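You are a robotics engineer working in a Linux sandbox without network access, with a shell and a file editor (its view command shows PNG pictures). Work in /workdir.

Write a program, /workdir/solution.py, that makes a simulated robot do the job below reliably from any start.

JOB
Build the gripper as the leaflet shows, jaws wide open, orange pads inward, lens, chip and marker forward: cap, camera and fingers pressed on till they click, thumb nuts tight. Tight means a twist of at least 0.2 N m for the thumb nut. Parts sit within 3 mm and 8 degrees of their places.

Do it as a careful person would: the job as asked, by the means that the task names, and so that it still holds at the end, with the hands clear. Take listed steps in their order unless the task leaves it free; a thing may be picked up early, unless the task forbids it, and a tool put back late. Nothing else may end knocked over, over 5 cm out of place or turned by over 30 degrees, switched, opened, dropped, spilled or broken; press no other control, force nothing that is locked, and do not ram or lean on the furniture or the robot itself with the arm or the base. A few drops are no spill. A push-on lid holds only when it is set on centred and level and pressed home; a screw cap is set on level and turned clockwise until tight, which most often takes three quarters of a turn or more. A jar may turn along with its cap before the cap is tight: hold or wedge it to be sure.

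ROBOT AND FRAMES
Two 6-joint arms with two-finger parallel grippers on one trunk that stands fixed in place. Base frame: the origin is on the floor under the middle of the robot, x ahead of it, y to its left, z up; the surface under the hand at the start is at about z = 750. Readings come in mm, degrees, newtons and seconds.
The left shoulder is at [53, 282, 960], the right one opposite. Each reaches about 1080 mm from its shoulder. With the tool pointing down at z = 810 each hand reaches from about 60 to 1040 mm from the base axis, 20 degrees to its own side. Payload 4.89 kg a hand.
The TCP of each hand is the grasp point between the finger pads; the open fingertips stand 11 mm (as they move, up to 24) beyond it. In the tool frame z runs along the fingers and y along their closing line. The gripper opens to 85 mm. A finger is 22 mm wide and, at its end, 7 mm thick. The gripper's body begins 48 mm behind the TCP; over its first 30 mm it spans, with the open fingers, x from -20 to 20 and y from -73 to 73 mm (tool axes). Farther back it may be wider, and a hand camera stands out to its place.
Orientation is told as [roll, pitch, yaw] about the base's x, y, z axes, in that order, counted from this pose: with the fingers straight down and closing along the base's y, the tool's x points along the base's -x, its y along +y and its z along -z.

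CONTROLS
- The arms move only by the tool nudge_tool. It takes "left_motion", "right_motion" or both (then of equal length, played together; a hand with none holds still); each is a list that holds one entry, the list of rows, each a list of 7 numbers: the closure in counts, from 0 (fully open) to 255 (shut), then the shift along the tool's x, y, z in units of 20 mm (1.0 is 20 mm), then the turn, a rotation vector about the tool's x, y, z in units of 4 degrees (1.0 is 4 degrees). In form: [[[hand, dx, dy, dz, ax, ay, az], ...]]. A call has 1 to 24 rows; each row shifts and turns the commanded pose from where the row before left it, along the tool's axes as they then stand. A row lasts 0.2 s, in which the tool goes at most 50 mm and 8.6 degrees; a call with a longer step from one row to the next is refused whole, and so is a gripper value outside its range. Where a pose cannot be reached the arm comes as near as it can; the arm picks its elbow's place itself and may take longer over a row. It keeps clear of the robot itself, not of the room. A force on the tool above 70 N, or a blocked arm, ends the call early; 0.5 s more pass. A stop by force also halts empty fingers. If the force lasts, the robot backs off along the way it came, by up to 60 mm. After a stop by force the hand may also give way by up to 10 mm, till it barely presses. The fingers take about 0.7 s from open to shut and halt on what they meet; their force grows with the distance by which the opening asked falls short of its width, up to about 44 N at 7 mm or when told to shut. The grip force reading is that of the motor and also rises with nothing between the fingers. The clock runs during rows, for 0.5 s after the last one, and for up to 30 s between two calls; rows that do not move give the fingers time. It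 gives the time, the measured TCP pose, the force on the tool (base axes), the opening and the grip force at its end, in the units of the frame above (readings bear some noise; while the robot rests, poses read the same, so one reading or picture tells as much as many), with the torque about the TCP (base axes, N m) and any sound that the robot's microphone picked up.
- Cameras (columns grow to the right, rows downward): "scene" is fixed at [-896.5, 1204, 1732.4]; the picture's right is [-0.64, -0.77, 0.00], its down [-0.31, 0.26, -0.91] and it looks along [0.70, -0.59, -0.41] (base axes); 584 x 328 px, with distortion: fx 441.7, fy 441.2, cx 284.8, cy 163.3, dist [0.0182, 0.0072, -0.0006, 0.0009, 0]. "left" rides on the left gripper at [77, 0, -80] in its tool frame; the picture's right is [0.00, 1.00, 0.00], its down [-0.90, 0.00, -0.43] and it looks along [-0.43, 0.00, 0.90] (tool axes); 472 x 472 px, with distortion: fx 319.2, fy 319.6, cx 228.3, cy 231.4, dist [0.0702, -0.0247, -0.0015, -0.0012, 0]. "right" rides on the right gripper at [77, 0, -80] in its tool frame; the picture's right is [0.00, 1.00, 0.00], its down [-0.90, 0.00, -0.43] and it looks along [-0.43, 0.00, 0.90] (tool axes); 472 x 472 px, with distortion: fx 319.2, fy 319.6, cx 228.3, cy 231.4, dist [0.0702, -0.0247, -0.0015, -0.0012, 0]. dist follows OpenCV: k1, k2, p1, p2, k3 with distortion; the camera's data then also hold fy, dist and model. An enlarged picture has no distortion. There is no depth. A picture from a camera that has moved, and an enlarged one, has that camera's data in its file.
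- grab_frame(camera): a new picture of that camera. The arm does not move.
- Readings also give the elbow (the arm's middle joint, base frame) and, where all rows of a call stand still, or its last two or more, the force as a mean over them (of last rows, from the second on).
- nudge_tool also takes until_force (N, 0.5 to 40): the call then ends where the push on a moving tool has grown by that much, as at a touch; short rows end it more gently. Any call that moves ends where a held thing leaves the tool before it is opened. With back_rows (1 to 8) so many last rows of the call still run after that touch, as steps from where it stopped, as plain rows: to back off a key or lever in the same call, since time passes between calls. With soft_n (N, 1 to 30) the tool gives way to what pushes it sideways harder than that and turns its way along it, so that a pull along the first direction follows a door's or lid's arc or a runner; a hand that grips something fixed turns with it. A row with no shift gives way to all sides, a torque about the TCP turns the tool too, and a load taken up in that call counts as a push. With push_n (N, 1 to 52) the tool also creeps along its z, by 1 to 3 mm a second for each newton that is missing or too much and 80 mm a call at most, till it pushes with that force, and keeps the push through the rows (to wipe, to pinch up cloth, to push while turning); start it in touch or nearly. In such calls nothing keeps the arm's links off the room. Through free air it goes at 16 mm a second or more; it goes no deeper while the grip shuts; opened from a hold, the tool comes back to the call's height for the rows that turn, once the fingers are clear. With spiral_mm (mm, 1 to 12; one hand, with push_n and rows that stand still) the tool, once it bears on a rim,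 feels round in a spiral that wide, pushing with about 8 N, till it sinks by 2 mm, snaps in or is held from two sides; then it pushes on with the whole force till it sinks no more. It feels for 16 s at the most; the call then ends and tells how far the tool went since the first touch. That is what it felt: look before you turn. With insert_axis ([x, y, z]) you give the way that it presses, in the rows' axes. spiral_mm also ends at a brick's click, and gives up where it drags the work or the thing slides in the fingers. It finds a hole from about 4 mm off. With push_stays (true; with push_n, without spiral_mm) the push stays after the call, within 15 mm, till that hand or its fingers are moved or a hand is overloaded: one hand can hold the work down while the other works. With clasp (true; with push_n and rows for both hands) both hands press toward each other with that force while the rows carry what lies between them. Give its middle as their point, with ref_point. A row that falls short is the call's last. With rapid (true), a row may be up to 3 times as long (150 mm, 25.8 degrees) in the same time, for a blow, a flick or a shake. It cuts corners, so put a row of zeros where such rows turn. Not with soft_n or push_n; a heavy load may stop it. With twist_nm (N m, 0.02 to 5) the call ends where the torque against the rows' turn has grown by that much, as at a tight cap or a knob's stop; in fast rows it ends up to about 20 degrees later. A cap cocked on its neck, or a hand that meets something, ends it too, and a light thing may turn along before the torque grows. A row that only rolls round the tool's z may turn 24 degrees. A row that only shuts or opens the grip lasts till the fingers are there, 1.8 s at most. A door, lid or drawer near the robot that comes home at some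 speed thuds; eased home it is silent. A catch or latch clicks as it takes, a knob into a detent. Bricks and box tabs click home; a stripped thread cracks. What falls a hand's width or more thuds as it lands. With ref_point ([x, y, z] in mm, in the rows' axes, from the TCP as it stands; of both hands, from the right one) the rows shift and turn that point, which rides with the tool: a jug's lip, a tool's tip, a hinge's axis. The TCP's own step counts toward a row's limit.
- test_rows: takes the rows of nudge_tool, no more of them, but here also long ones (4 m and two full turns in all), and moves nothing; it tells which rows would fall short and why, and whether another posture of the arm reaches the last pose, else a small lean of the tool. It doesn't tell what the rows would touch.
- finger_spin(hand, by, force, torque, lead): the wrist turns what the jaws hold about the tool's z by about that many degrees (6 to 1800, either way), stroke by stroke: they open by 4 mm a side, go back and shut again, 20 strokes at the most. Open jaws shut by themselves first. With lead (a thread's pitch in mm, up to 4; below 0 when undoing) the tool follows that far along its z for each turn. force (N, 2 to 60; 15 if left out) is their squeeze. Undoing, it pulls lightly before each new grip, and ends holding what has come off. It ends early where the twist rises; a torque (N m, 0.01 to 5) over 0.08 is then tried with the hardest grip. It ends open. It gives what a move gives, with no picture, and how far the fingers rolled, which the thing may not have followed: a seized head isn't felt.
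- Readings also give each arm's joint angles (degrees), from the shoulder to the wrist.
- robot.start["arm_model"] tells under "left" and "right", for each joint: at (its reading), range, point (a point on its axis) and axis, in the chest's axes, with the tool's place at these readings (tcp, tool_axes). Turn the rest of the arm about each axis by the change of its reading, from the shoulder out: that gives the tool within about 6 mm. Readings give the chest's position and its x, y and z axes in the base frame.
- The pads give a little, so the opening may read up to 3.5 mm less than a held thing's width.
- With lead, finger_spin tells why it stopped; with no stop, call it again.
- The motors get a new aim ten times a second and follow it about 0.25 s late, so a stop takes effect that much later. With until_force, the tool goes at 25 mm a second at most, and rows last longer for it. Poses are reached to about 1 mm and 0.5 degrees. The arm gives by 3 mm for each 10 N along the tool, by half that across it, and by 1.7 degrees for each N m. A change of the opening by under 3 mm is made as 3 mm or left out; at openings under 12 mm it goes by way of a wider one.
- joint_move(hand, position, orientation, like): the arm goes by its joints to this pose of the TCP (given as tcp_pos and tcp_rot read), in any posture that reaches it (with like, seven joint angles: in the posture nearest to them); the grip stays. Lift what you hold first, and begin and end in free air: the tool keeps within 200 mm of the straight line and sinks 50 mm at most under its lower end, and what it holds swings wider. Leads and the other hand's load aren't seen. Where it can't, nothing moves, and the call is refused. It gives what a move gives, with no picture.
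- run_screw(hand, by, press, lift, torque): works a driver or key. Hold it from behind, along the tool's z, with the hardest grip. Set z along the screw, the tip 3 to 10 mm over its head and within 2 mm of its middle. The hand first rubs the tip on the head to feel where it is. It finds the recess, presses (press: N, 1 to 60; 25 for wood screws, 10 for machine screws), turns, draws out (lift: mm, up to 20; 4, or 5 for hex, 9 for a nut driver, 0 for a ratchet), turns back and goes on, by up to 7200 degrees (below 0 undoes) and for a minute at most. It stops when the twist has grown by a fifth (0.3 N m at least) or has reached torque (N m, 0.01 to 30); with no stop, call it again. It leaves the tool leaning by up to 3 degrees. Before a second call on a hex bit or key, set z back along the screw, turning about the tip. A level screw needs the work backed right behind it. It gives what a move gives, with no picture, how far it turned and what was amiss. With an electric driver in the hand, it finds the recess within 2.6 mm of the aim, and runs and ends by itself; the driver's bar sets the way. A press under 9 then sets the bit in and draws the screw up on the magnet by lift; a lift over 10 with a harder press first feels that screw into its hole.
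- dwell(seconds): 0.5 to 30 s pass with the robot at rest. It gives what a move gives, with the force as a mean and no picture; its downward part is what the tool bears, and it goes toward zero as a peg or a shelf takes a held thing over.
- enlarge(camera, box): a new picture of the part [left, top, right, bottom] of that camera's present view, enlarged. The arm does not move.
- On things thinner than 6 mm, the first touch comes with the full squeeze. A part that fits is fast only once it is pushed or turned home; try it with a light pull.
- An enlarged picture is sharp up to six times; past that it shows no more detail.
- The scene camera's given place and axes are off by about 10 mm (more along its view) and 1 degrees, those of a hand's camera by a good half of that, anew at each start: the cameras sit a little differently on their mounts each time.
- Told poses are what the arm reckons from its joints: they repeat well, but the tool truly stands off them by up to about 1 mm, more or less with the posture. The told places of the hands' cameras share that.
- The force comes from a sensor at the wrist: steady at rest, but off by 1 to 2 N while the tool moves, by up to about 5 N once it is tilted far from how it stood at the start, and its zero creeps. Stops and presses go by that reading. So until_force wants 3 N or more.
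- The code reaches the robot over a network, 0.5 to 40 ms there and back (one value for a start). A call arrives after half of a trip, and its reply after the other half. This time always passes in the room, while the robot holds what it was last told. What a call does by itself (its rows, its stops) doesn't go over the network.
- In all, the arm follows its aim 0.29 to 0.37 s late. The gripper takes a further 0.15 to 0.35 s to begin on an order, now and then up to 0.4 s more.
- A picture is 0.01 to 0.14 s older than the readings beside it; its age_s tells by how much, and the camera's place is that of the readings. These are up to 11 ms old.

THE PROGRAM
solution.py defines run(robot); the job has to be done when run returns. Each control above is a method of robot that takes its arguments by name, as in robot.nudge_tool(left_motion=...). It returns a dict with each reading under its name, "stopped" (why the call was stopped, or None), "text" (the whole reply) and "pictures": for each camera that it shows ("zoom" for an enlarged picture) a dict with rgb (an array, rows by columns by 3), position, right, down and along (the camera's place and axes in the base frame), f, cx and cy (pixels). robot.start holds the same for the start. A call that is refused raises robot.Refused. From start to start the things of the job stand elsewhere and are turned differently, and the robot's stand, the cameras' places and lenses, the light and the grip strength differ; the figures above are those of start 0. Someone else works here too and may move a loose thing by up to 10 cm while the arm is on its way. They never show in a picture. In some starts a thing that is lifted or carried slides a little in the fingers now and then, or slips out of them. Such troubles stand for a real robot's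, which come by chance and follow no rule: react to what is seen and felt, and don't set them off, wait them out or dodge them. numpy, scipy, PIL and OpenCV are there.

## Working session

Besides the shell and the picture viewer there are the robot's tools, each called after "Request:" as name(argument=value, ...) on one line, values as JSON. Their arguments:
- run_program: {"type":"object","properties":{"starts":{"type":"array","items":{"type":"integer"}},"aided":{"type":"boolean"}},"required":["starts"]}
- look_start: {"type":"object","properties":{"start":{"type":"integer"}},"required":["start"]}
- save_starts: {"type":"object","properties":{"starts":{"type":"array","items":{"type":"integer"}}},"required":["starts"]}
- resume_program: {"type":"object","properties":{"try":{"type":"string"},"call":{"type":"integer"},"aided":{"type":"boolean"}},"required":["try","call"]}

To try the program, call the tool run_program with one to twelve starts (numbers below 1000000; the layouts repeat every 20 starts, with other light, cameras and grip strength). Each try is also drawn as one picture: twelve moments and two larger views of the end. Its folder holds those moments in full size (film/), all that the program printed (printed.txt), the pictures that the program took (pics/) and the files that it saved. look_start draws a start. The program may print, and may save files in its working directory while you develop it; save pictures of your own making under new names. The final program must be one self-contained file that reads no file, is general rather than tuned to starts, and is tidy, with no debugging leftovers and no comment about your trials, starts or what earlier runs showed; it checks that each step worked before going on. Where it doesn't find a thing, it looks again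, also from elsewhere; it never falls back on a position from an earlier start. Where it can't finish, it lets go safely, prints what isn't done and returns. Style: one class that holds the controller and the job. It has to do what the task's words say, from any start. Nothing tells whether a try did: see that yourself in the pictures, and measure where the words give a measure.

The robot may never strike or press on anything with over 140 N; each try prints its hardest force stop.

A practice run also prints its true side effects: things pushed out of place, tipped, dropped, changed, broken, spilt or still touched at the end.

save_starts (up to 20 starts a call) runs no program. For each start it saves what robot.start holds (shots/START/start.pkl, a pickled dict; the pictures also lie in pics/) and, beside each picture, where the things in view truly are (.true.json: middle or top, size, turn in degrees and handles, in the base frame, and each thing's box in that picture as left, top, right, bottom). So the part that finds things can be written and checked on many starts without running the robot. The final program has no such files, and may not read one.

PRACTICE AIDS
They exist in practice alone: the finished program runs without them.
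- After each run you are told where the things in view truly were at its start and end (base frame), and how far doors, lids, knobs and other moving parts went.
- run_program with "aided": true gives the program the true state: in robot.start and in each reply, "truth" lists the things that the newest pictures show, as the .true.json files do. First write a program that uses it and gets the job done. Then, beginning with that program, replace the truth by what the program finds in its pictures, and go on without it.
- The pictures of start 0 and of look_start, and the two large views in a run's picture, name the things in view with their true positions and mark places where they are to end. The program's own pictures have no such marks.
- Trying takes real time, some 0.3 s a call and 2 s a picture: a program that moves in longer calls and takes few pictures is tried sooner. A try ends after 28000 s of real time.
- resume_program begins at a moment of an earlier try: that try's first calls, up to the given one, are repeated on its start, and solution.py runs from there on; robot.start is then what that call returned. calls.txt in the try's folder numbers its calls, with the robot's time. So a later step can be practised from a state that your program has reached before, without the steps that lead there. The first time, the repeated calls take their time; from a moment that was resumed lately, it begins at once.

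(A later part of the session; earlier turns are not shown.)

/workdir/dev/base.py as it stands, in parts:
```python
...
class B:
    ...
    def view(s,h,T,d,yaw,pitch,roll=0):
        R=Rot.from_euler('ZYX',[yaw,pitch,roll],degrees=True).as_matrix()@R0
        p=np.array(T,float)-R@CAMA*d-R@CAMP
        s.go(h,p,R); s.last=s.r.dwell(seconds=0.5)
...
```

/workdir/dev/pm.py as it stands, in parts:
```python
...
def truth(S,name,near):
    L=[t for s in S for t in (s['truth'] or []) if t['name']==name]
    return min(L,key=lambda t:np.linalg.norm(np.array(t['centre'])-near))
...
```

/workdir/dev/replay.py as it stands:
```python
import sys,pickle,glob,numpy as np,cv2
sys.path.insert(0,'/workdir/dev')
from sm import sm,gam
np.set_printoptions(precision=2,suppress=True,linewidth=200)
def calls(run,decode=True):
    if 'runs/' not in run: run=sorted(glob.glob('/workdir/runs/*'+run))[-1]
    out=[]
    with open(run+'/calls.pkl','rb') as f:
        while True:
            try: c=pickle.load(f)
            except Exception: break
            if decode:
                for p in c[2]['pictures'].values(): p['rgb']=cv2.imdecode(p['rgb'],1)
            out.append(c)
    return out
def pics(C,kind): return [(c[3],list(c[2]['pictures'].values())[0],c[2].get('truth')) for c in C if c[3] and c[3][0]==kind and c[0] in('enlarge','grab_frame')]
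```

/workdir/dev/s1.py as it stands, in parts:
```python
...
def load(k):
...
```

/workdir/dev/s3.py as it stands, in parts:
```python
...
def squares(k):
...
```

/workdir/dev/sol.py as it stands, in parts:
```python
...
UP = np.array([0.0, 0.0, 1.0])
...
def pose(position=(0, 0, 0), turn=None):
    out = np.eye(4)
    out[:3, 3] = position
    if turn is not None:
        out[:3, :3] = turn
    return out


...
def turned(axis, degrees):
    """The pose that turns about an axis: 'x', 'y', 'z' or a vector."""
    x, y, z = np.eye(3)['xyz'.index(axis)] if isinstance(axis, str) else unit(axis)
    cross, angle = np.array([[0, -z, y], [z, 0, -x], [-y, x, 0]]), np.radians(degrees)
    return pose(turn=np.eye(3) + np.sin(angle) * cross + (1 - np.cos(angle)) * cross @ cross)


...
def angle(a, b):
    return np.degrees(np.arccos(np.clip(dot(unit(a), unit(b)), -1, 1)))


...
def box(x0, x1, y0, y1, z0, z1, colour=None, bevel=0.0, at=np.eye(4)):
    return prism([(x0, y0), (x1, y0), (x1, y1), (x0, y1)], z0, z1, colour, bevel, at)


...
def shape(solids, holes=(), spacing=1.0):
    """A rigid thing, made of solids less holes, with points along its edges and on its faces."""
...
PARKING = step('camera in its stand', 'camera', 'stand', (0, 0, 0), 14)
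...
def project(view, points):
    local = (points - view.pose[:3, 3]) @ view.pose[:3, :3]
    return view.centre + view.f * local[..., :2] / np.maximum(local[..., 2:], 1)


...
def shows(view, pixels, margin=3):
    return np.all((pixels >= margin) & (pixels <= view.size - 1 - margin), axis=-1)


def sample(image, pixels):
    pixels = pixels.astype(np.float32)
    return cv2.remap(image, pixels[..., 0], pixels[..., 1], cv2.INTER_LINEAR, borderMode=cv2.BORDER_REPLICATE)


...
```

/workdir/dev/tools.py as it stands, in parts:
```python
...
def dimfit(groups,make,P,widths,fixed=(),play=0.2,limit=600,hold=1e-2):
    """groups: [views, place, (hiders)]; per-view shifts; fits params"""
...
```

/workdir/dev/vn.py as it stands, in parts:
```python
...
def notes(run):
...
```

```bash
cd /workdir && cat > dev/t1.py <<'E'
from vn import *
g=notes('016_start201')
N=g(83); st=[t for t in N.things if t.name=='stand'][0]
p=pose(st.place[:3,3],turned('z',np.degrees(np.arctan2(st.place[1,0],st.place[0,0])))[:3,:3])
def make(P): return shape([box(-P.a,P.a,-P.a,P.a,0,P.h,'black',0.4)],[box(-P.b,P.b,-P.b,P.b,0,P.h)])
for h in 14,18:
    G=[[N.views,p.copy()]]
    dimfit(G,make,dict(a=10.6,b=6.6,h=h),(2,1,.6,.4,.3,.2)); print(G[0][1][:3,3],angle(G[0][1][:3,2],UP))
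C=calls('016_start201',False)
ims=[gam(g(n).views[0].rgb) for n in (88,90,92,94)]+[gam(v.rgb) for v in g(108).views[:2]]
sm(ims,'pics/a.png',3,472,['']*len(ims))
for k in 537,538,539,543,544,549: print(k,C[k][2]['right_moment'],C[k][2]['right_ft_force'],C[k][2]['text'][:420] if k in(539,544) else '')
E
python3 dev/t1.py
```

```text
score 0.82 a=10.55 b=6.78 h=13.77
[ 687.69 -180.33  758.69] 0.37831497402134495
score 0.82 a=10.55 b=6.78 h=13.78
[ 687.69 -180.33  758.7 ] 0.40219453921954174
537 [0.09, -0.05, -0.08] [-0.7, -0.3, -1.7] 
538 [0.18, -0.12, -0.15] [-1.3, -0.4, -0.1] 
539 [0.2, -0.03, -0.07] [-0.5, -1.0, 0.5] clock: 894.5
left_tcp_pos: [498.8, 520.4, 1130.6]
left_tcp_rot: [0.1, -0.2, 90.2]
left_ft_force: [-0.2, 0.4, -0.6]
left_mean force: [0.0, 0.25, -0.28]
left_moment: [-0.06, -0.09, -0.01]
left_gripper_width: 38.0
left_finger_force: 0.1
left_joint angles: [-30.1, -8.4, 0.0, 99.5, 91.2, 90.2, 60.1]
left_elbow: [10.1, 383.1, 1380.0]
right_tcp_pos: [686.9, -192.3, 849.6]
right_tcp_rot: [1.4, 42.6, -88.7]
right_ft_force: [-
543 [0.35, -0.05, -0.07] [-0.2, -1.2, -0.7] 
544 [0.49, 0.05, -0.11] [-2.0, 1.2, 6.9] clock: 915.5
left_tcp_pos: [498.7, 520.5, 1130.7]
left_tcp_rot: [0.1, -0.2, 90.2]
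left_ft_force: [0.2, 0.1, -0.4]
left_mean force: [0.12, 0.34, -0.41]
left_moment: [-0.01, -0.04, -0.02]
left_gripper_width: 38.0
left_finger_force: 0.2
left_joint angles: [-30.1, -8.4, 0.0, 99.5, 91.2, 90.2, 60.1]
left_elbow: [10.1, 383.1, 1380.0]
right_tcp_pos: [686.9, -186.4, 863.4]
right_tcp_rot: [1.4, 42.4, -89.5]
right_ft_force: [-
549 [0.22, -0.01, -0.06] [-0.2, -1.1, -0.2] 
```

View /workdir/pics/a.png

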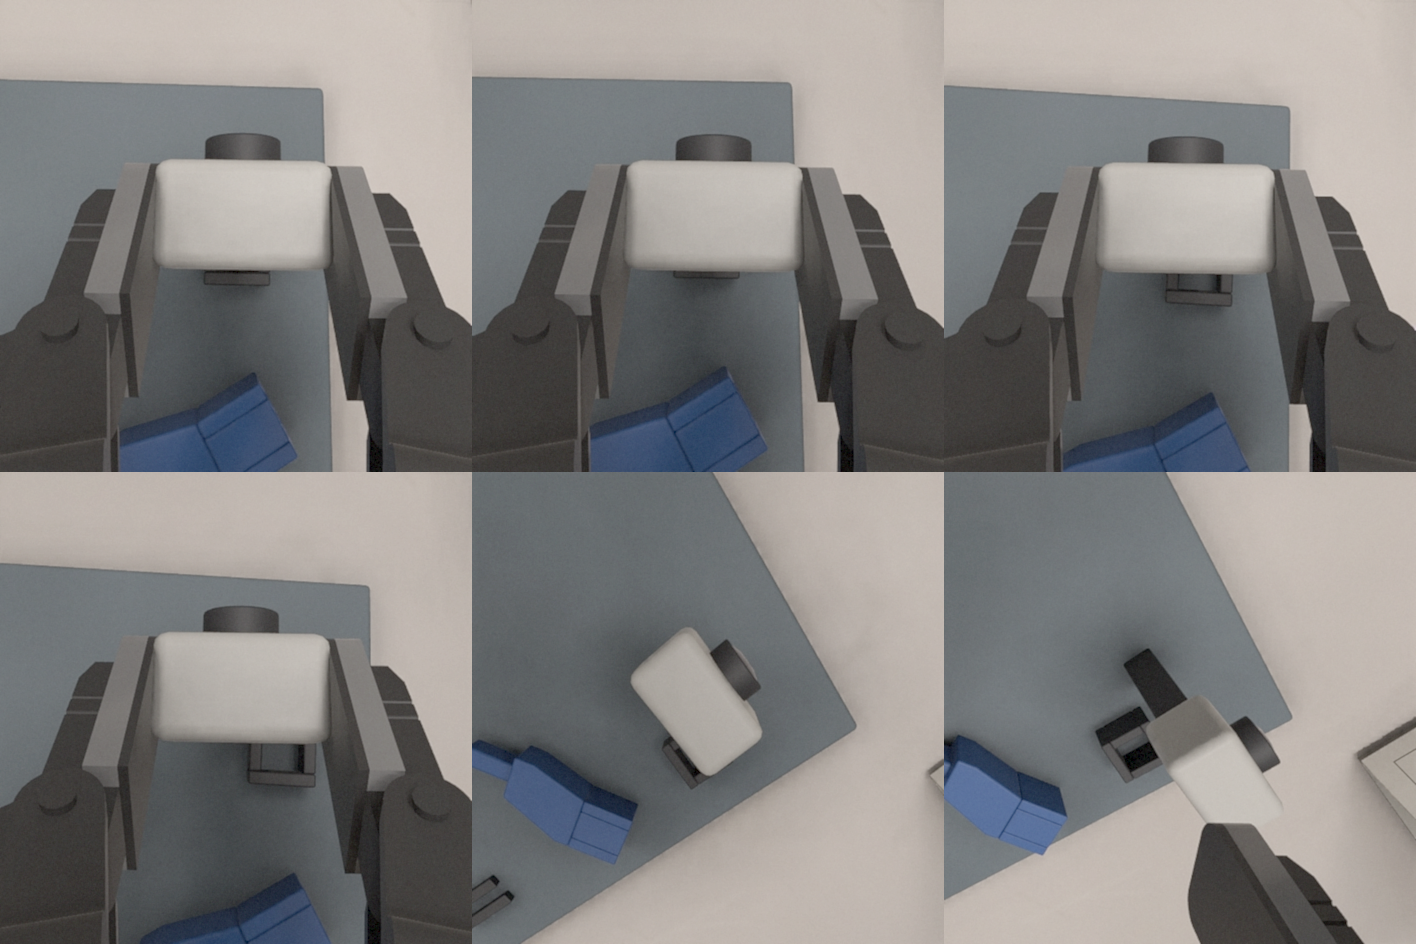

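```bash
cd /workdir
python3 dev/vn.py 016_202:16:17 016_208:13:19:20:16:23:17
```

```text
(no output)
```

View /workdir/pics/a.png

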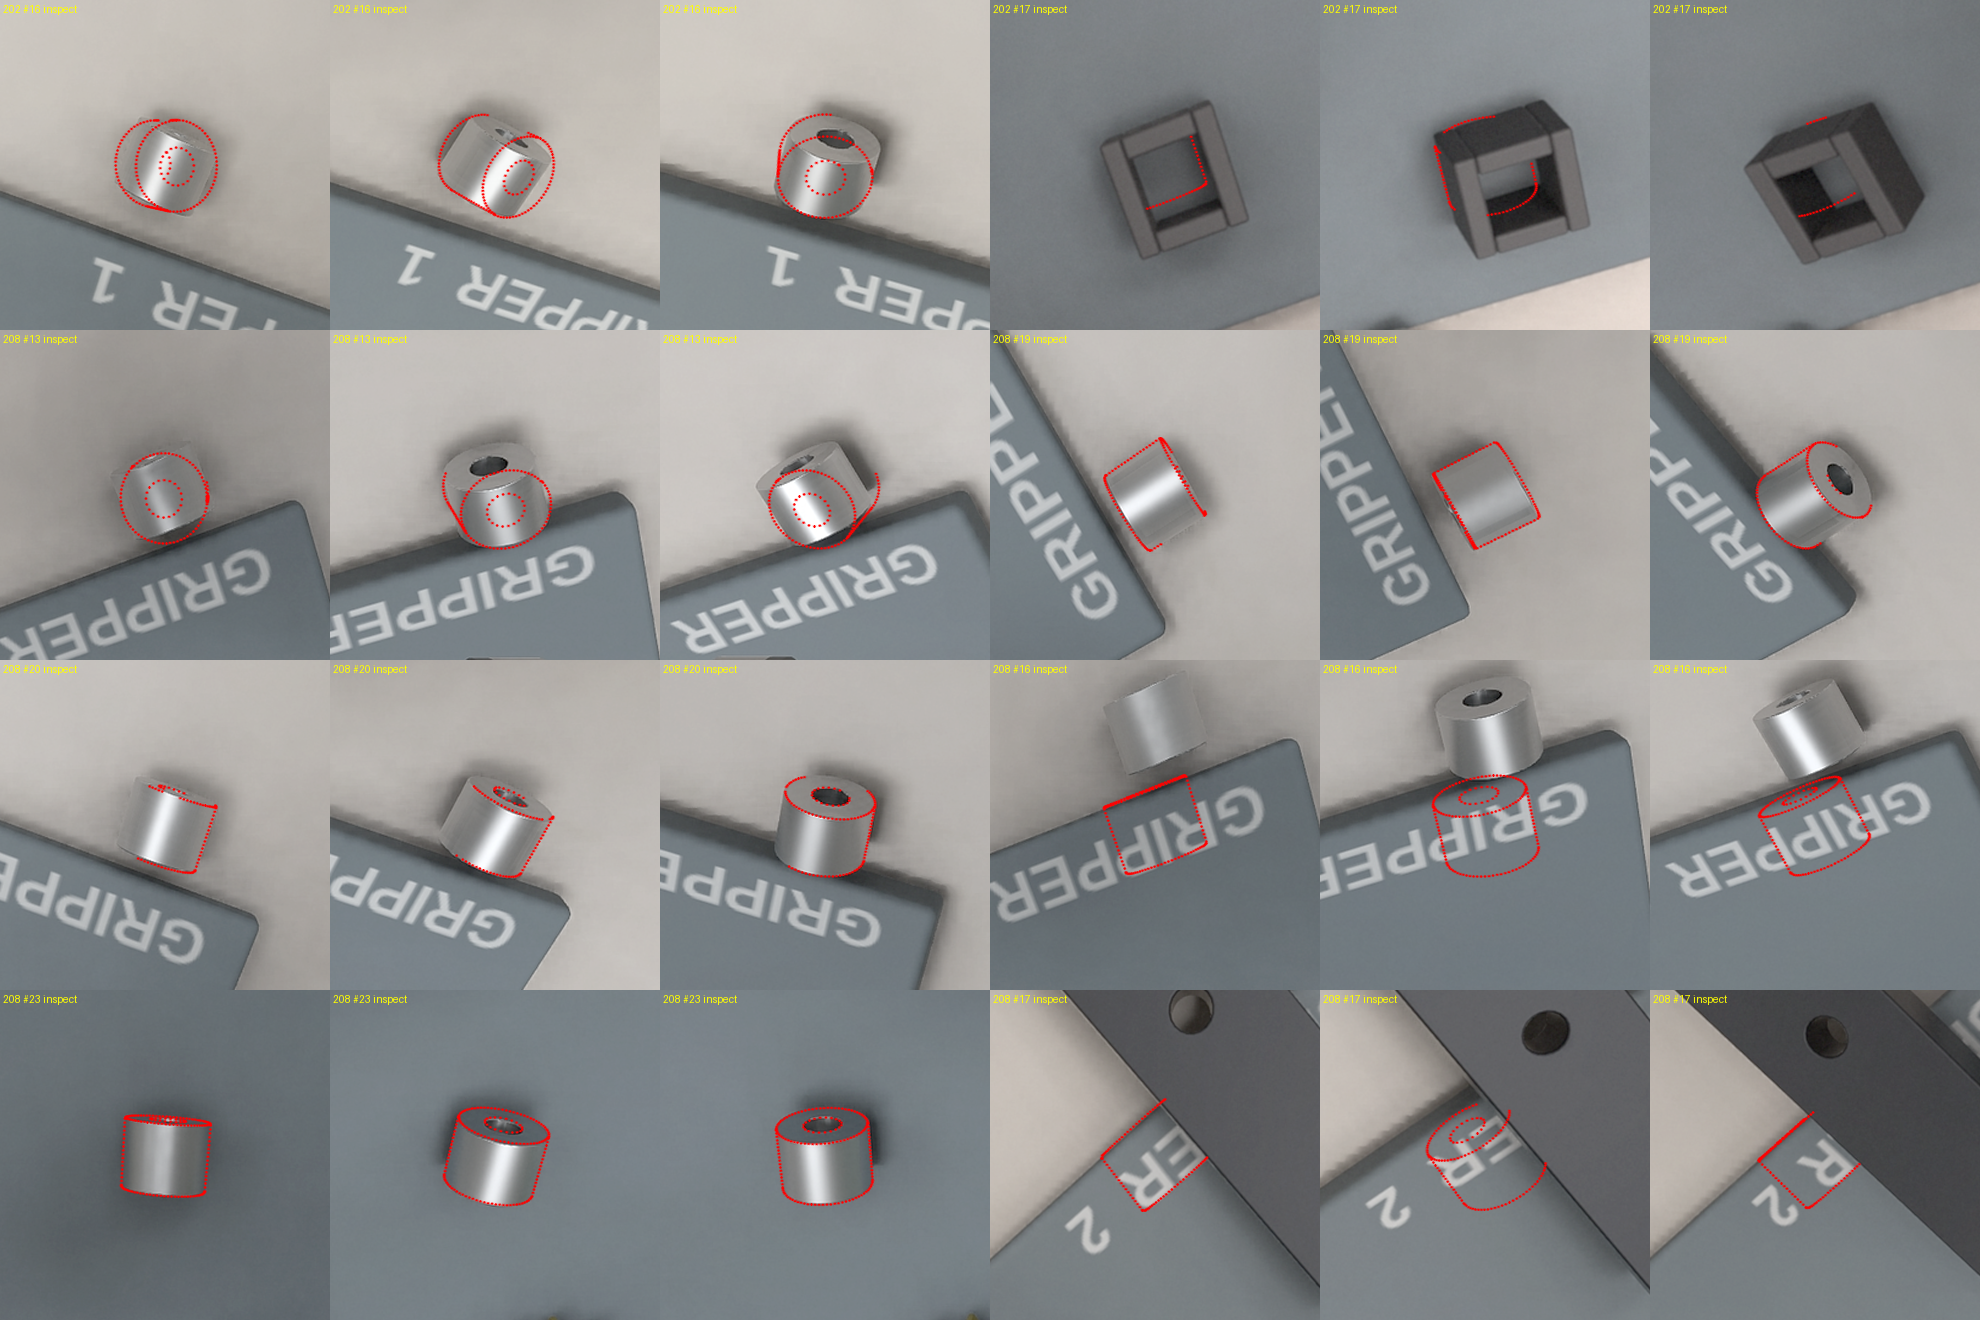

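```bash
cd /workdir && cat dev/s3.py dev/par.sh dev/v5.py; ls runs | tr '\n' ' ' | cut -c1-1500
```

```text
from tools import *
import time
cal=pickle.load(open('dev/cal.pkl','rb')); TR=pickle.load(open('dev/truth.pkl','rb'))
def squares(k):
    C=calls(sorted(glob.glob(f'runs/01[012]_start{k}'))[-1]); S=[]
    for (t,p,_),(_,q,_) in zip(pics(C,'wide'),pics(C,'cell')):
        h='left' if t[2]>=0 else 'right'; sh=np.r_[0,0,750-cal[k,h][1][2,3]]; w,s=picture(p,cal[k,h][0],sh),picture(q,cal[k,h][0],sh)
        for v in w,s: v.hand=h; v.hiders=jaws(v.tool,85)
        S.append(Record(place=np.array(t[1:]),wide=w,sharp=s))
    for h in HANDS:
        wh=table_colour([s.sharp for s in S if s.sharp.hand==h])
        for s in S:
            if s.sharp.hand==h: s.sharp.white=s.wide.white=wh
    A=Assembler.__new__(Assembler); A.fixtures=[]; A.loose=[]; A.leads=[]; A.false_leads=[]; A.built={'body':Record(name='body',form=kind('body').form,place=cal[k,'left'][1])}; A.note=lambda *a,**k:None
    A.find_mats(S); return A,S
if __name__=='__main__':
  for k in map(int,sys.argv[1:]):
    t0=time.time(); A,S=squares(k); A.take_stock(S); s=''; COUNT=Counter(t.name for t in STEPS); COUNT['stand']=1
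    for n in COUNT:
        G=A.named(n); s+=' %s'%n[:4]
        for g in G:
            tr=[o for o in TR[k] if o['kind']==n]; d=[np.linalg.norm(middle_of(g)-o['centre']) for o in tr]; e=''
            if d and (min(d)<15 or len(tr)==COUNT[n]):
                o=tr[np.argmin(d)]; t=angle(g.place[:3,2],UP)
                if n in('roller','pinion','cover'): t=min(t,180-t)
                if min(d)>5 or abs(t-o['tilt'])>15: e='[d%.0f t%.0f/%d]'%(min(d),t,o['tilt'])
            s+=' %.0f%s'%(100*g.merit,e)
        if len(G)<COUNT[n]: s+=' MISS'+str([(int(100*l.merit),*middle_of(l)[:2].astype(int).tolist()) for l in A.leads if l.name==n][:3])
    print(k,'%.0fs'%(time.time()-t0),s,flush=True)
    pickle.dump([(g.name,g.place,getattr(g,'merit',0)) for g in A.fixtures+A.loose],open(f'/tmp/got{k}.pkl','wb'))
export OMP_NUM_THREADS=1 OPENBLAS_NUM_THREADS=1; (python3 dev/$1.py $(seq 100 109) > /tmp/a.txt 2>&1 & python3 dev/$1.py $(seq 110 119) > /tmp/b.txt 2>&1; wait); cat /tmp/a.txt /tmp/b.txt
from s3 import *
def crop(v,form,place,size=300,pad=1.3,g=.6):
    c=project(v,apply(place,form.middle)); s=v.f/np.linalg.norm(v.pose[:3,3]-apply(place,form.middle)); r=max(form.radius,25)*s*pad; k=size/(2*r)
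    A=np.array([[k,0,size/2-k*c[0]],[0,k,size/2-k*c[1]]]); im=cv2.warpAffine(gam(v.rgb,g).astype(np.uint8),A,(size,size),flags=cv2.INTER_CUBIC)
    e=edge_steps(v,form,place,1,(),200)
    if e:
        for u,w in e.pixels@A[:,:2].T+A[:,2]: cv2.circle(im,(int(u*16),int(w*16)),11,(255,0,0),-1,cv2.LINE_AA,4)
    return im
ims=[];L=[]
for a in sys.argv[1:]:
    k,n,*xy=a.split(':'); k=int(k); A,S=squares(k); views=[v for s in S for v in(s.wide,s.sharp)]; mats=A.named('mat'); form=kind(n).form
    p=np.r_[list(map(float,xy)),765] if xy else np.array([o for o in TR[k] if o['kind']==n][0]['centre'])
    plans=[ground_plan(s.sharp,(*s.place,TABLE+15),175) for s in S]
    gs=sorted((g for pl in plans for g in guesses(pl,n)),key=lambda g:-g[0])
    near=[(i,sc,rested(form,pl,mats)) for i,(sc,pl) in enumerate(gs) if np.linalg.norm((apply(pl,form.middle)-p)[:2])<14][:4]
    print(a,p,'n',len(gs),'top %.2f'%(gs[0][0] if gs else 0)); best=None
    for i,sc,pl in near:
        V=sharpest(views,apply(pl,form.middle)); f=refine(V,form,pl,(2.5,1.5,1,.6,.4),trust=(6,15),play=.4,limit=250); fs=face_score(V,form,f.place)
        print('  #%d %.2f'%(i,sc),pl[2,:3],'edge %.2f face %.2f'%(f.score,fs),f.place[2,:3],apply(f.place,form.middle),'floor %.1f'%height_over_floor(apply(f.place,form.edges.point),mats))
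        if not best or f.score*fs>best[0]: best=(f.score*fs,f.place)
    pl=best[1] if best else pose(p-form.middle)
    for v in sharpest(views,p): ims.append(crop(v,form,pl)); L.append(a)
sm(ims,'pics/a.png',6,300,L)
002_start1 003_start0 004_start0 005_start0 006_start1 007_start1 007_start2 007_start3 007_start4 008_start1 009_start1 009_start2 009_start4 009_start7 010_start100 011_start101 011_start102 011_start103 011_start104 011_start105 011_start106 011_start107 011_start108 011_start109 011_start110 012_start111 012_start112 012_start113 012_start114 012_start115 012_start116 012_start117 012_start118 012_start119 013_start100 013_start101 013_start107 014_start102 014_start108 014_start109 014_start113 014_start116 014_start118 014_start119 015_start101 015_start109 016_start200 016_start201 016_start202 016_start203 016_start204 016_start205 016_start206 016_start207 016_start208 016_start209 
```

```bash
cd /workdir && python3 - <<'E'
import pickle
TR=pickle.load(open('dev/truth.pkl','rb'))
for k in sorted(TR):
    print(k,' '.join('%s(%d,%d,%d t%d)'%(o['kind'],*o['centre'],o['tilt']) for o in TR[k] if o['kind'] and o['tilt']>12 and o['kind'] not in('finger','camera')))
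E
cat > dev/t1.py <<'E'
from s3 import *
ims=[];L=[]
for k,p in (102,(514,289,758)),(108,(469,286,758)),(116,(620,413,758)),(118,(549,321,758)):
    A,S=squares(k); views=[v for s in S for v in(s.wide,s.sharp)]
    V=sorted([v for v in views if shows(v,project(v,np.array(p)),8)],key=lambda view: np.linalg.norm(view.pose[:3, 3] - p) / view.f)[:7]
    for v in V+[None]*(7-len(V)):
        if v is None: ims.append(np.zeros((10,10,3))); L.append(''); continue
        x,y=np.meshgrid(np.arange(-40,40,.33)+p[0],np.arange(-40,40,.33)+p[1]); ims.append(gam(sample(v.rgb,project(v,np.stack([x,y,0*x+755],-1))),.8)); L.append('%d %.2f'%(k,v.f/np.linalg.norm(v.pose[:3,3]-p)))
sm(ims,'pics/a.png',7,240,L)
E
python3 dev/t1.py
```

```text
100 tip(694,-539,761 t90)
101 
102 motor(557,376,777 t13) roller(514,289,758 t90) tip(504,-410,761 t90)
103 pinion(425,244,763 t27) rack(565,425,772 t14) cap(677,285,762 t38)
104 
105 cover(472,-313,761 t16)
106 motor(447,469,779 t18)
107 pinion(524,362,763 t28) cap(511,156,760 t88)
108 tip(484,-535,760 t90) roller(469,286,758 t90) nut(706,317,761 t46)
109 
110 cover(588,-64,761 t27) tip(849,-212,760 t90)
111 motor(551,357,777 t16) tip(506,-337,760 t90)
112 tip(719,-335,761 t90) rack(669,246,769 t16)
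113 nut(739,195,763 t90)
114 cap(442,62,762 t43)
115 cap(459,147,760 t88) nut(705,367,761 t45)
116 roller(620,413,760 t38) cover(526,-400,762 t14) tip(494,-176,761 t90) cap(761,178,760 t85)
117 motor(459,365,778 t20) nut(643,373,761 t47)
118 roller(549,321,758 t90)
119 cover(522,-344,761 t13) cap(801,160,760 t88)
```

View /workdir/pics/a.png

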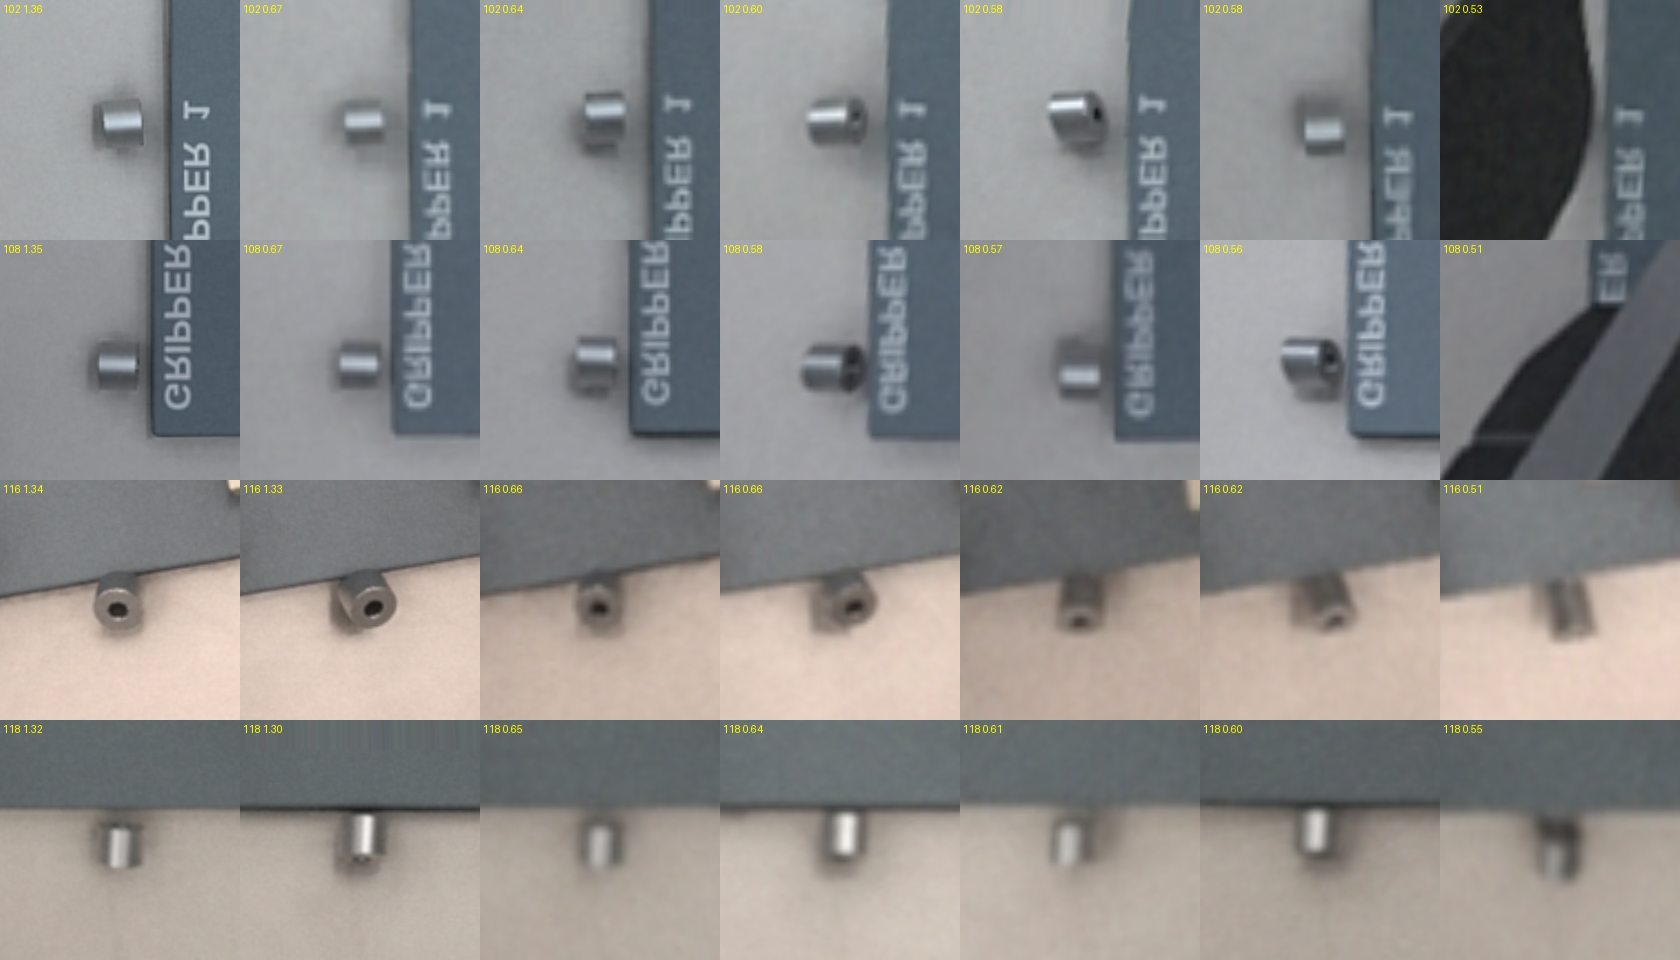

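```bash
cd /workdir && cat src/a_geom.py
```

```text
"""Builds the rack-and-pinion gripper of the leaflet with two arms.

Every part has a small solid model. The hand cameras find the parts by fitting the
models' edges and colours to their pictures, and the same models serve to choose
grasps, to keep the hands clear of the room and to check each finished step.
Lengths are in mm and angles in degrees; poses are 4 x 4 matrices.
"""
from collections import Counter
from functools import lru_cache
from itertools import combinations, product
from types import SimpleNamespace as Record

import cv2
import numpy as np
from scipy.optimize import least_squares
from scipy.spatial import ConvexHull, cKDTree
from scipy.spatial.transform import Rotation

UP = np.array([0.0, 0.0, 1.0])


# ------------------------------------------------------------------ poses

def pose(position=(0, 0, 0), turn=None):
    out = np.eye(4)
    out[:3, 3] = position
    if turn is not None:
        out[:3, :3] = turn
    return out


def unit(v):
    v = np.asarray(v, float)
    return v / (np.linalg.norm(v, axis=-1, keepdims=True) + 1e-12)


def dot(a, b):
    return np.sum(a * b, axis=-1)


def turned(axis, degrees):
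    """The pose that turns about an axis: 'x', 'y', 'z' or a vector."""
    x, y, z = np.eye(3)['xyz'.index(axis)] if isinstance(axis, str) else unit(axis)
    cross, angle = np.array([[0, -z, y], [z, 0, -x], [-y, x, 0]]), np.radians(degrees)
    return pose(turn=np.eye(3) + np.sin(angle) * cross + (1 - np.cos(angle)) * cross @ cross)


def aligning(start, end):
    """The least turn that takes one direction to another."""
    start, end = unit(start), unit(end)
    axis = np.cross(start, end)
    if np.linalg.norm(axis) < 1e-6:
        axis = np.cross(start, np.roll(start, 1) + [0.0, 0.0, 1e-9])
    return turned(axis, angle(start, end))


def angle(a, b):
    return np.degrees(np.arccos(np.clip(dot(unit(a), unit(b)), -1, 1)))


def inverse(t):
    return np.linalg.inv(t)


def apply(t, points):
    return np.asarray(points, float) @ t[:3, :3].T + t[:3, 3]


def rotvec(t):
    return Rotation.from_matrix(t[:3, :3]).as_rotvec()


def nudged(t, step, about=None):
    """A pose after a shift and a turn (radians) in the outer axes, about a point."""
    about = t[:3, 3] if about is None else about
    turn = turned(step[3:], np.degrees(np.linalg.norm(step[3:])))
    return pose(about + step[:3]) @ turn @ pose(-about) @ t


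def change(start, end, point=(0, 0, 0)):
    """The step of nudged() from one pose to another, for a point that rides with them."""
    return np.r_[apply(end, point) - apply(start, point), rotvec(end @ inverse(start))]


def gap(start, end, point=(0, 0, 0)):
    """How far two poses lie apart, in mm and in degrees."""
    step = change(start, end, point)
    return np.linalg.norm(step[:3]), np.degrees(np.linalg.norm(step[3:]))


def lifted(t, height):
    return pose(UP * height) @ t


# ------------------------------------------------------------------ shapes

def solid(corners, colour=None, bevel=0.0):
    """A convex piece of a shape."""
    corners = np.asarray(corners, float)
    hull = ConvexHull(corners)
    _, first, face = np.unique(np.round(hull.equations, 5) + 0.0, axis=0, return_index=True, return_inverse=True)
    normals = hull.equations[:, :3]
    edges = [(*corners[np.delete(hull.simplices[i], k)], normals[i], normals[j])
             for i, neighbours in enumerate(hull.neighbors) for k, j in enumerate(neighbours)
             if i < j and face.flat[i] != face.flat[j]]
    return Record(corners=corners, colour=colour, bevel=bevel, planes=hull.equations[first],
                  triangles=corners[hull.simplices], normals=normals, edges=edges)


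def prism(outline, z0, z1, colour=None, bevel=0.0, at=np.eye(4)):
    return solid(apply(at, [(x, y, z) for x, y in outline for z in (z0, z1)]), colour, bevel)


def box(x0, x1, y0, y1, z0, z1, colour=None, bevel=0.0, at=np.eye(4)):
    return prism([(x0, y0), (x1, y0), (x1, y1), (x0, y1)], z0, z1, colour, bevel, at)


def ring(radius, sides):
    angles = np.arange(sides) * 2 * np.pi / sides
    return radius * np.c_[np.cos(angles), np.sin(angles)]


def rod(radius, z0, z1, colour=None, bevel=0.0, at=np.eye(4)):
    return prism(ring(radius, 36 if radius > 5 else 20), z0, z1, colour, bevel, at)


def peg(radius, z0, z1, colour, at=np.eye(4)):
    """A rod with a tapered end."""
    levels = (radius, z0), (radius, z1 - 1.3), (radius - 1.1, z1)
    return solid(apply(at, [(*p, z) for r, z in levels for p in ring(r, 20)]), colour)


def shape(solids, holes=(), spacing=1.0):
    """A rigid thing, made of solids less holes, with points along its edges and on its faces."""
    pieces = list(solids) + list(holes)
    corners = np.vstack([piece.corners for piece in solids])
    middle = (corners.min(0) + corners.max(0)) / 2
    form = Record(pieces=pieces, count=len(solids), planes=np.vstack([piece.planes for piece in pieces]),
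                  starts=np.cumsum([0] + [len(piece.planes) for piece in pieces[:-1]]), spacing=spacing,
                  corners=corners, middle=middle, radius=np.linalg.norm(corners - middle, axis=1).max())
    form.edges = edge_points(form)
    form.faces = face_points(form)
    return form


def middle_of(thing):
    """The middle of a thing: a record with a shape (form) and its place."""
    return apply(thing.place, thing.form.middle)


def depths(form, points):
    return np.maximum.reduceat(points @ form.planes[:, :3].T + form.planes[:, 3], form.starts, axis=1)


def distance(form, points):
    """At least how far the points lie outside a shape's solids (negative: inside)."""
    return depths(form, points)[:, :form.count].min(1)


def owner(form, points):
    """The number of the last solid that holds each point, or -1."""
    inside = depths(form, points) < 0
    last = (inside[:, :form.count] * np.arange(1, form.count + 1)).max(1) - 1
    return np.where(inside[:, form.count:].any(1), -1, last)


def edge_points(form):
    """Points on the creases of a shape and on the seams between its colours."""
    rows = []
    for number, piece in enumerate(form.pieces):
        for a, b, n1, n2 in piece.edges:
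            count = max(1, round(np.linalg.norm(b - a) / form.spacing))
            rest = np.r_[unit(b - a), n1, n2, piece.bevel, number >= form.count]
            rows.append(np.c_[a + np.outer((np.arange(count) + 0.5) / count, b - a), np.tile(rest, (count, 1))])
    point, tangent, n1, n2, bevel, hole = np.split(np.vstack(rows), [3, 6, 9, 12, 13], axis=1)
    cosine = dot(n1, n2)[:, None]
    off1, off2 = unit(n1 - cosine * n2), unit(n2 - cosine * n1)
    around = np.array([owner(form, point + 0.04 * (i * off1 + j * off2)) for j in (-1, 1) for i in (-1, 1)]).T
    filled = around >= 0
    count = filled.sum(1)
    colours = np.unique([str(piece.colour) for piece in form.pieces], return_inverse=True)[1][around]
    seam = (count == 2) & (np.where(filled, colours, -1).max(1) != np.where(filled, colours, 99).min(1))
    on_first = filled[:, 0] & filled[:, 2] | filled[:, 1] & filled[:, 3]
    flat = np.where(on_first[:, None], n1, n2) * np.where(filled[:, :1], 1, -1)
    odd = np.where(count == 1, filled.argmax(1), filled.argmin(1))
    sense = np.where(count == 1, 1, -1)
    n1 = np.where(seam[:, None], flat, n1 * (sense * np.where(odd % 2 == 0, 1, -1))[:, None])
    n2 = np.where(seam[:, None], flat, n2 * (sense * np.where(odd < 2, 1, -1))[:, None])
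    smooth = (cosine[:, 0] > 0.94) & ~seam
    keep = np.flatnonzero(np.where(smooth, (count == 1) & (hole[:, 0] == 0), (count % 2 == 1) | seam))
    keep = keep[np.sort(np.unique(np.round(point[keep] / (0.3 * form.spacing)), axis=0, return_index=True)[1])]
    return Record(point=point[keep], tangent=tangent[keep], n1=n1[keep], n2=n2[keep], convex=count[keep] == 1,
                  smooth=smooth[keep], bevel=(bevel[:, 0] * ((count == 1) & ~smooth))[keep])


def face_points(form):
    """Points spread over the outside of a shape, with their normals and colours."""
    triangles = np.vstack([piece.triangles for piece in form.pieces[:form.count]])
    normals = np.vstack([piece.normals for piece in form.pieces[:form.count]])
    sides = triangles[:, 1:] - triangles[:, :1]
    areas = np.cumsum(np.linalg.norm(np.cross(sides[:, 0], sides[:, 1]), axis=1)) / 2
    index = np.arange(int(areas[-1] / (2 * form.spacing) ** 2))
    which = np.searchsorted(areas, (index + 0.5) * areas[-1] / len(index))
    shares = np.outer(index, [0.7548777, 0.5698403]) % 1
    shares = np.where(shares.sum(1, keepdims=True) > 1, 1 - shares, shares)
    point, normal = triangles[which, 0] + np.einsum('nk,nki->ni', shares, sides[which]), normals[which]
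    inner = owner(form, point - 0.02 * normal)
    keep = (inner >= 0) & (owner(form, point + 0.02 * normal) < 0)
    colour = np.array([str(piece.colour) for piece in form.pieces])[inner[keep]]
    return Record(point=point[keep], normal=normal[keep], colour=colour)


def hides(form, points, eye):
    """Which of the points a shape hides from the eye, all in its own frame."""
    height = points @ form.planes[:, :3].T + form.planes[:, 3]
    rate = form.planes[:, :3] @ eye + form.planes[:, 3] - height
    crossing = -height / np.where(np.abs(rate) < 1e-9, 1e-9, rate)
    enter = np.maximum.reduceat(np.where(rate <= -1e-9, crossing, 0), form.starts, axis=1).clip(0)
    leave = np.minimum.reduceat(np.where(rate > -1e-9, crossing, 1), form.starts, axis=1).clip(max=1)
    n = form.count
    hit = leave[:, :n] > enter[:, :n] + 1e-4
    for k in range(n, len(form.pieces)):
        hit &= (enter[:, k, None] > enter[:, :n] + 1e-3) | (leave[:, k, None] < leave[:, :n] - 1e-3)
    return hit.any(1)


def thinned(index, limit):
    return index if len(index) <= limit else index[np.linspace(0, len(index) - 1, limit).astype(int)]


def edges_from(form, eye, limit):
    """The edge points that the eye sees, the way across each, and how much it is rounded off."""
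    edges = form.edges
    ray = unit(eye - edges.point)
    face1, face2 = dot(ray, edges.n1), dot(ray, edges.n2)
    outline = edges.convex & (face1 * face2 <= 0)
    index = thinned(np.flatnonzero(outline | (~edges.smooth & (np.minimum(face1, face2) > 0))), limit)
    outward = unit(edges.n1[index] + edges.n2[index])
    seen = ~hides(form, edges.point[index] + 0.1 * outward, eye)
    index, outward = index[seen], outward[seen]
    across = unit(np.cross(edges.tangent[index], ray[index]))
    across *= np.where(dot(across, outward) < 0, -1, 1)[:, None]
    bevel = edges.bevel[index, None]
    axis = edges.point[index] - bevel * outward / dot(outward, edges.n1[index])[:, None]
    points = axis + bevel * np.where(outline[index, None], across, outward)
    return points, across, np.where(outline[index], 0.05, 0.1 + 0.4 * bevel[:, 0])


def faces_from(form, eye, limit):
    """The face points that the eye sees, and their colours."""
    faces = form.faces
    index = thinned(np.flatnonzero(dot(unit(eye - faces.point), faces.normal) > 0.3), limit)
    index = index[~hides(form, faces.point[index] + 0.1 * faces.normal[index], eye)]
    return faces.point[index], faces.colour[index]
```

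View /workdir/runs/016_start207/film.png

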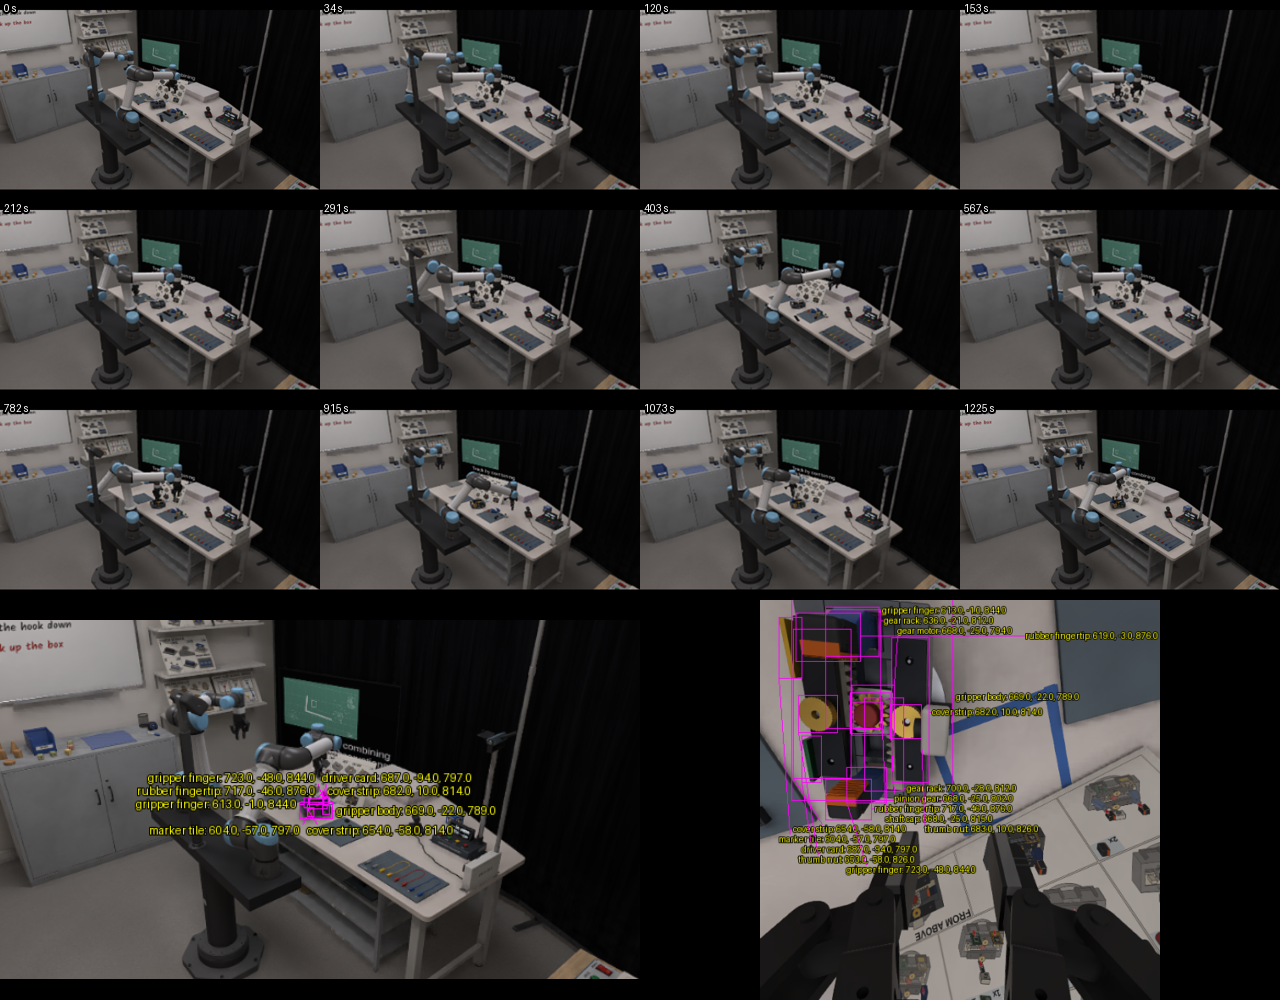

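```bash
cd /workdir && cat > dev/t1.py <<'E'
from tools import *
ims=[]
for k in 200,201,203,204,206,208:
    C=calls('016_start%d'%k,False); G=[i for i,c in enumerate(C[:45]) if c[0]=='grab_frame'][-2]
    im=cv2.imdecode(list(C[G][2]['pictures'].values())[0]['rgb'],1); ims.append(gam(im[::-1,::-1][:330],.8))
sm(ims,'pics/a.png',3,640)
E
python3 dev/t1.py
```

```text
(no output)
```

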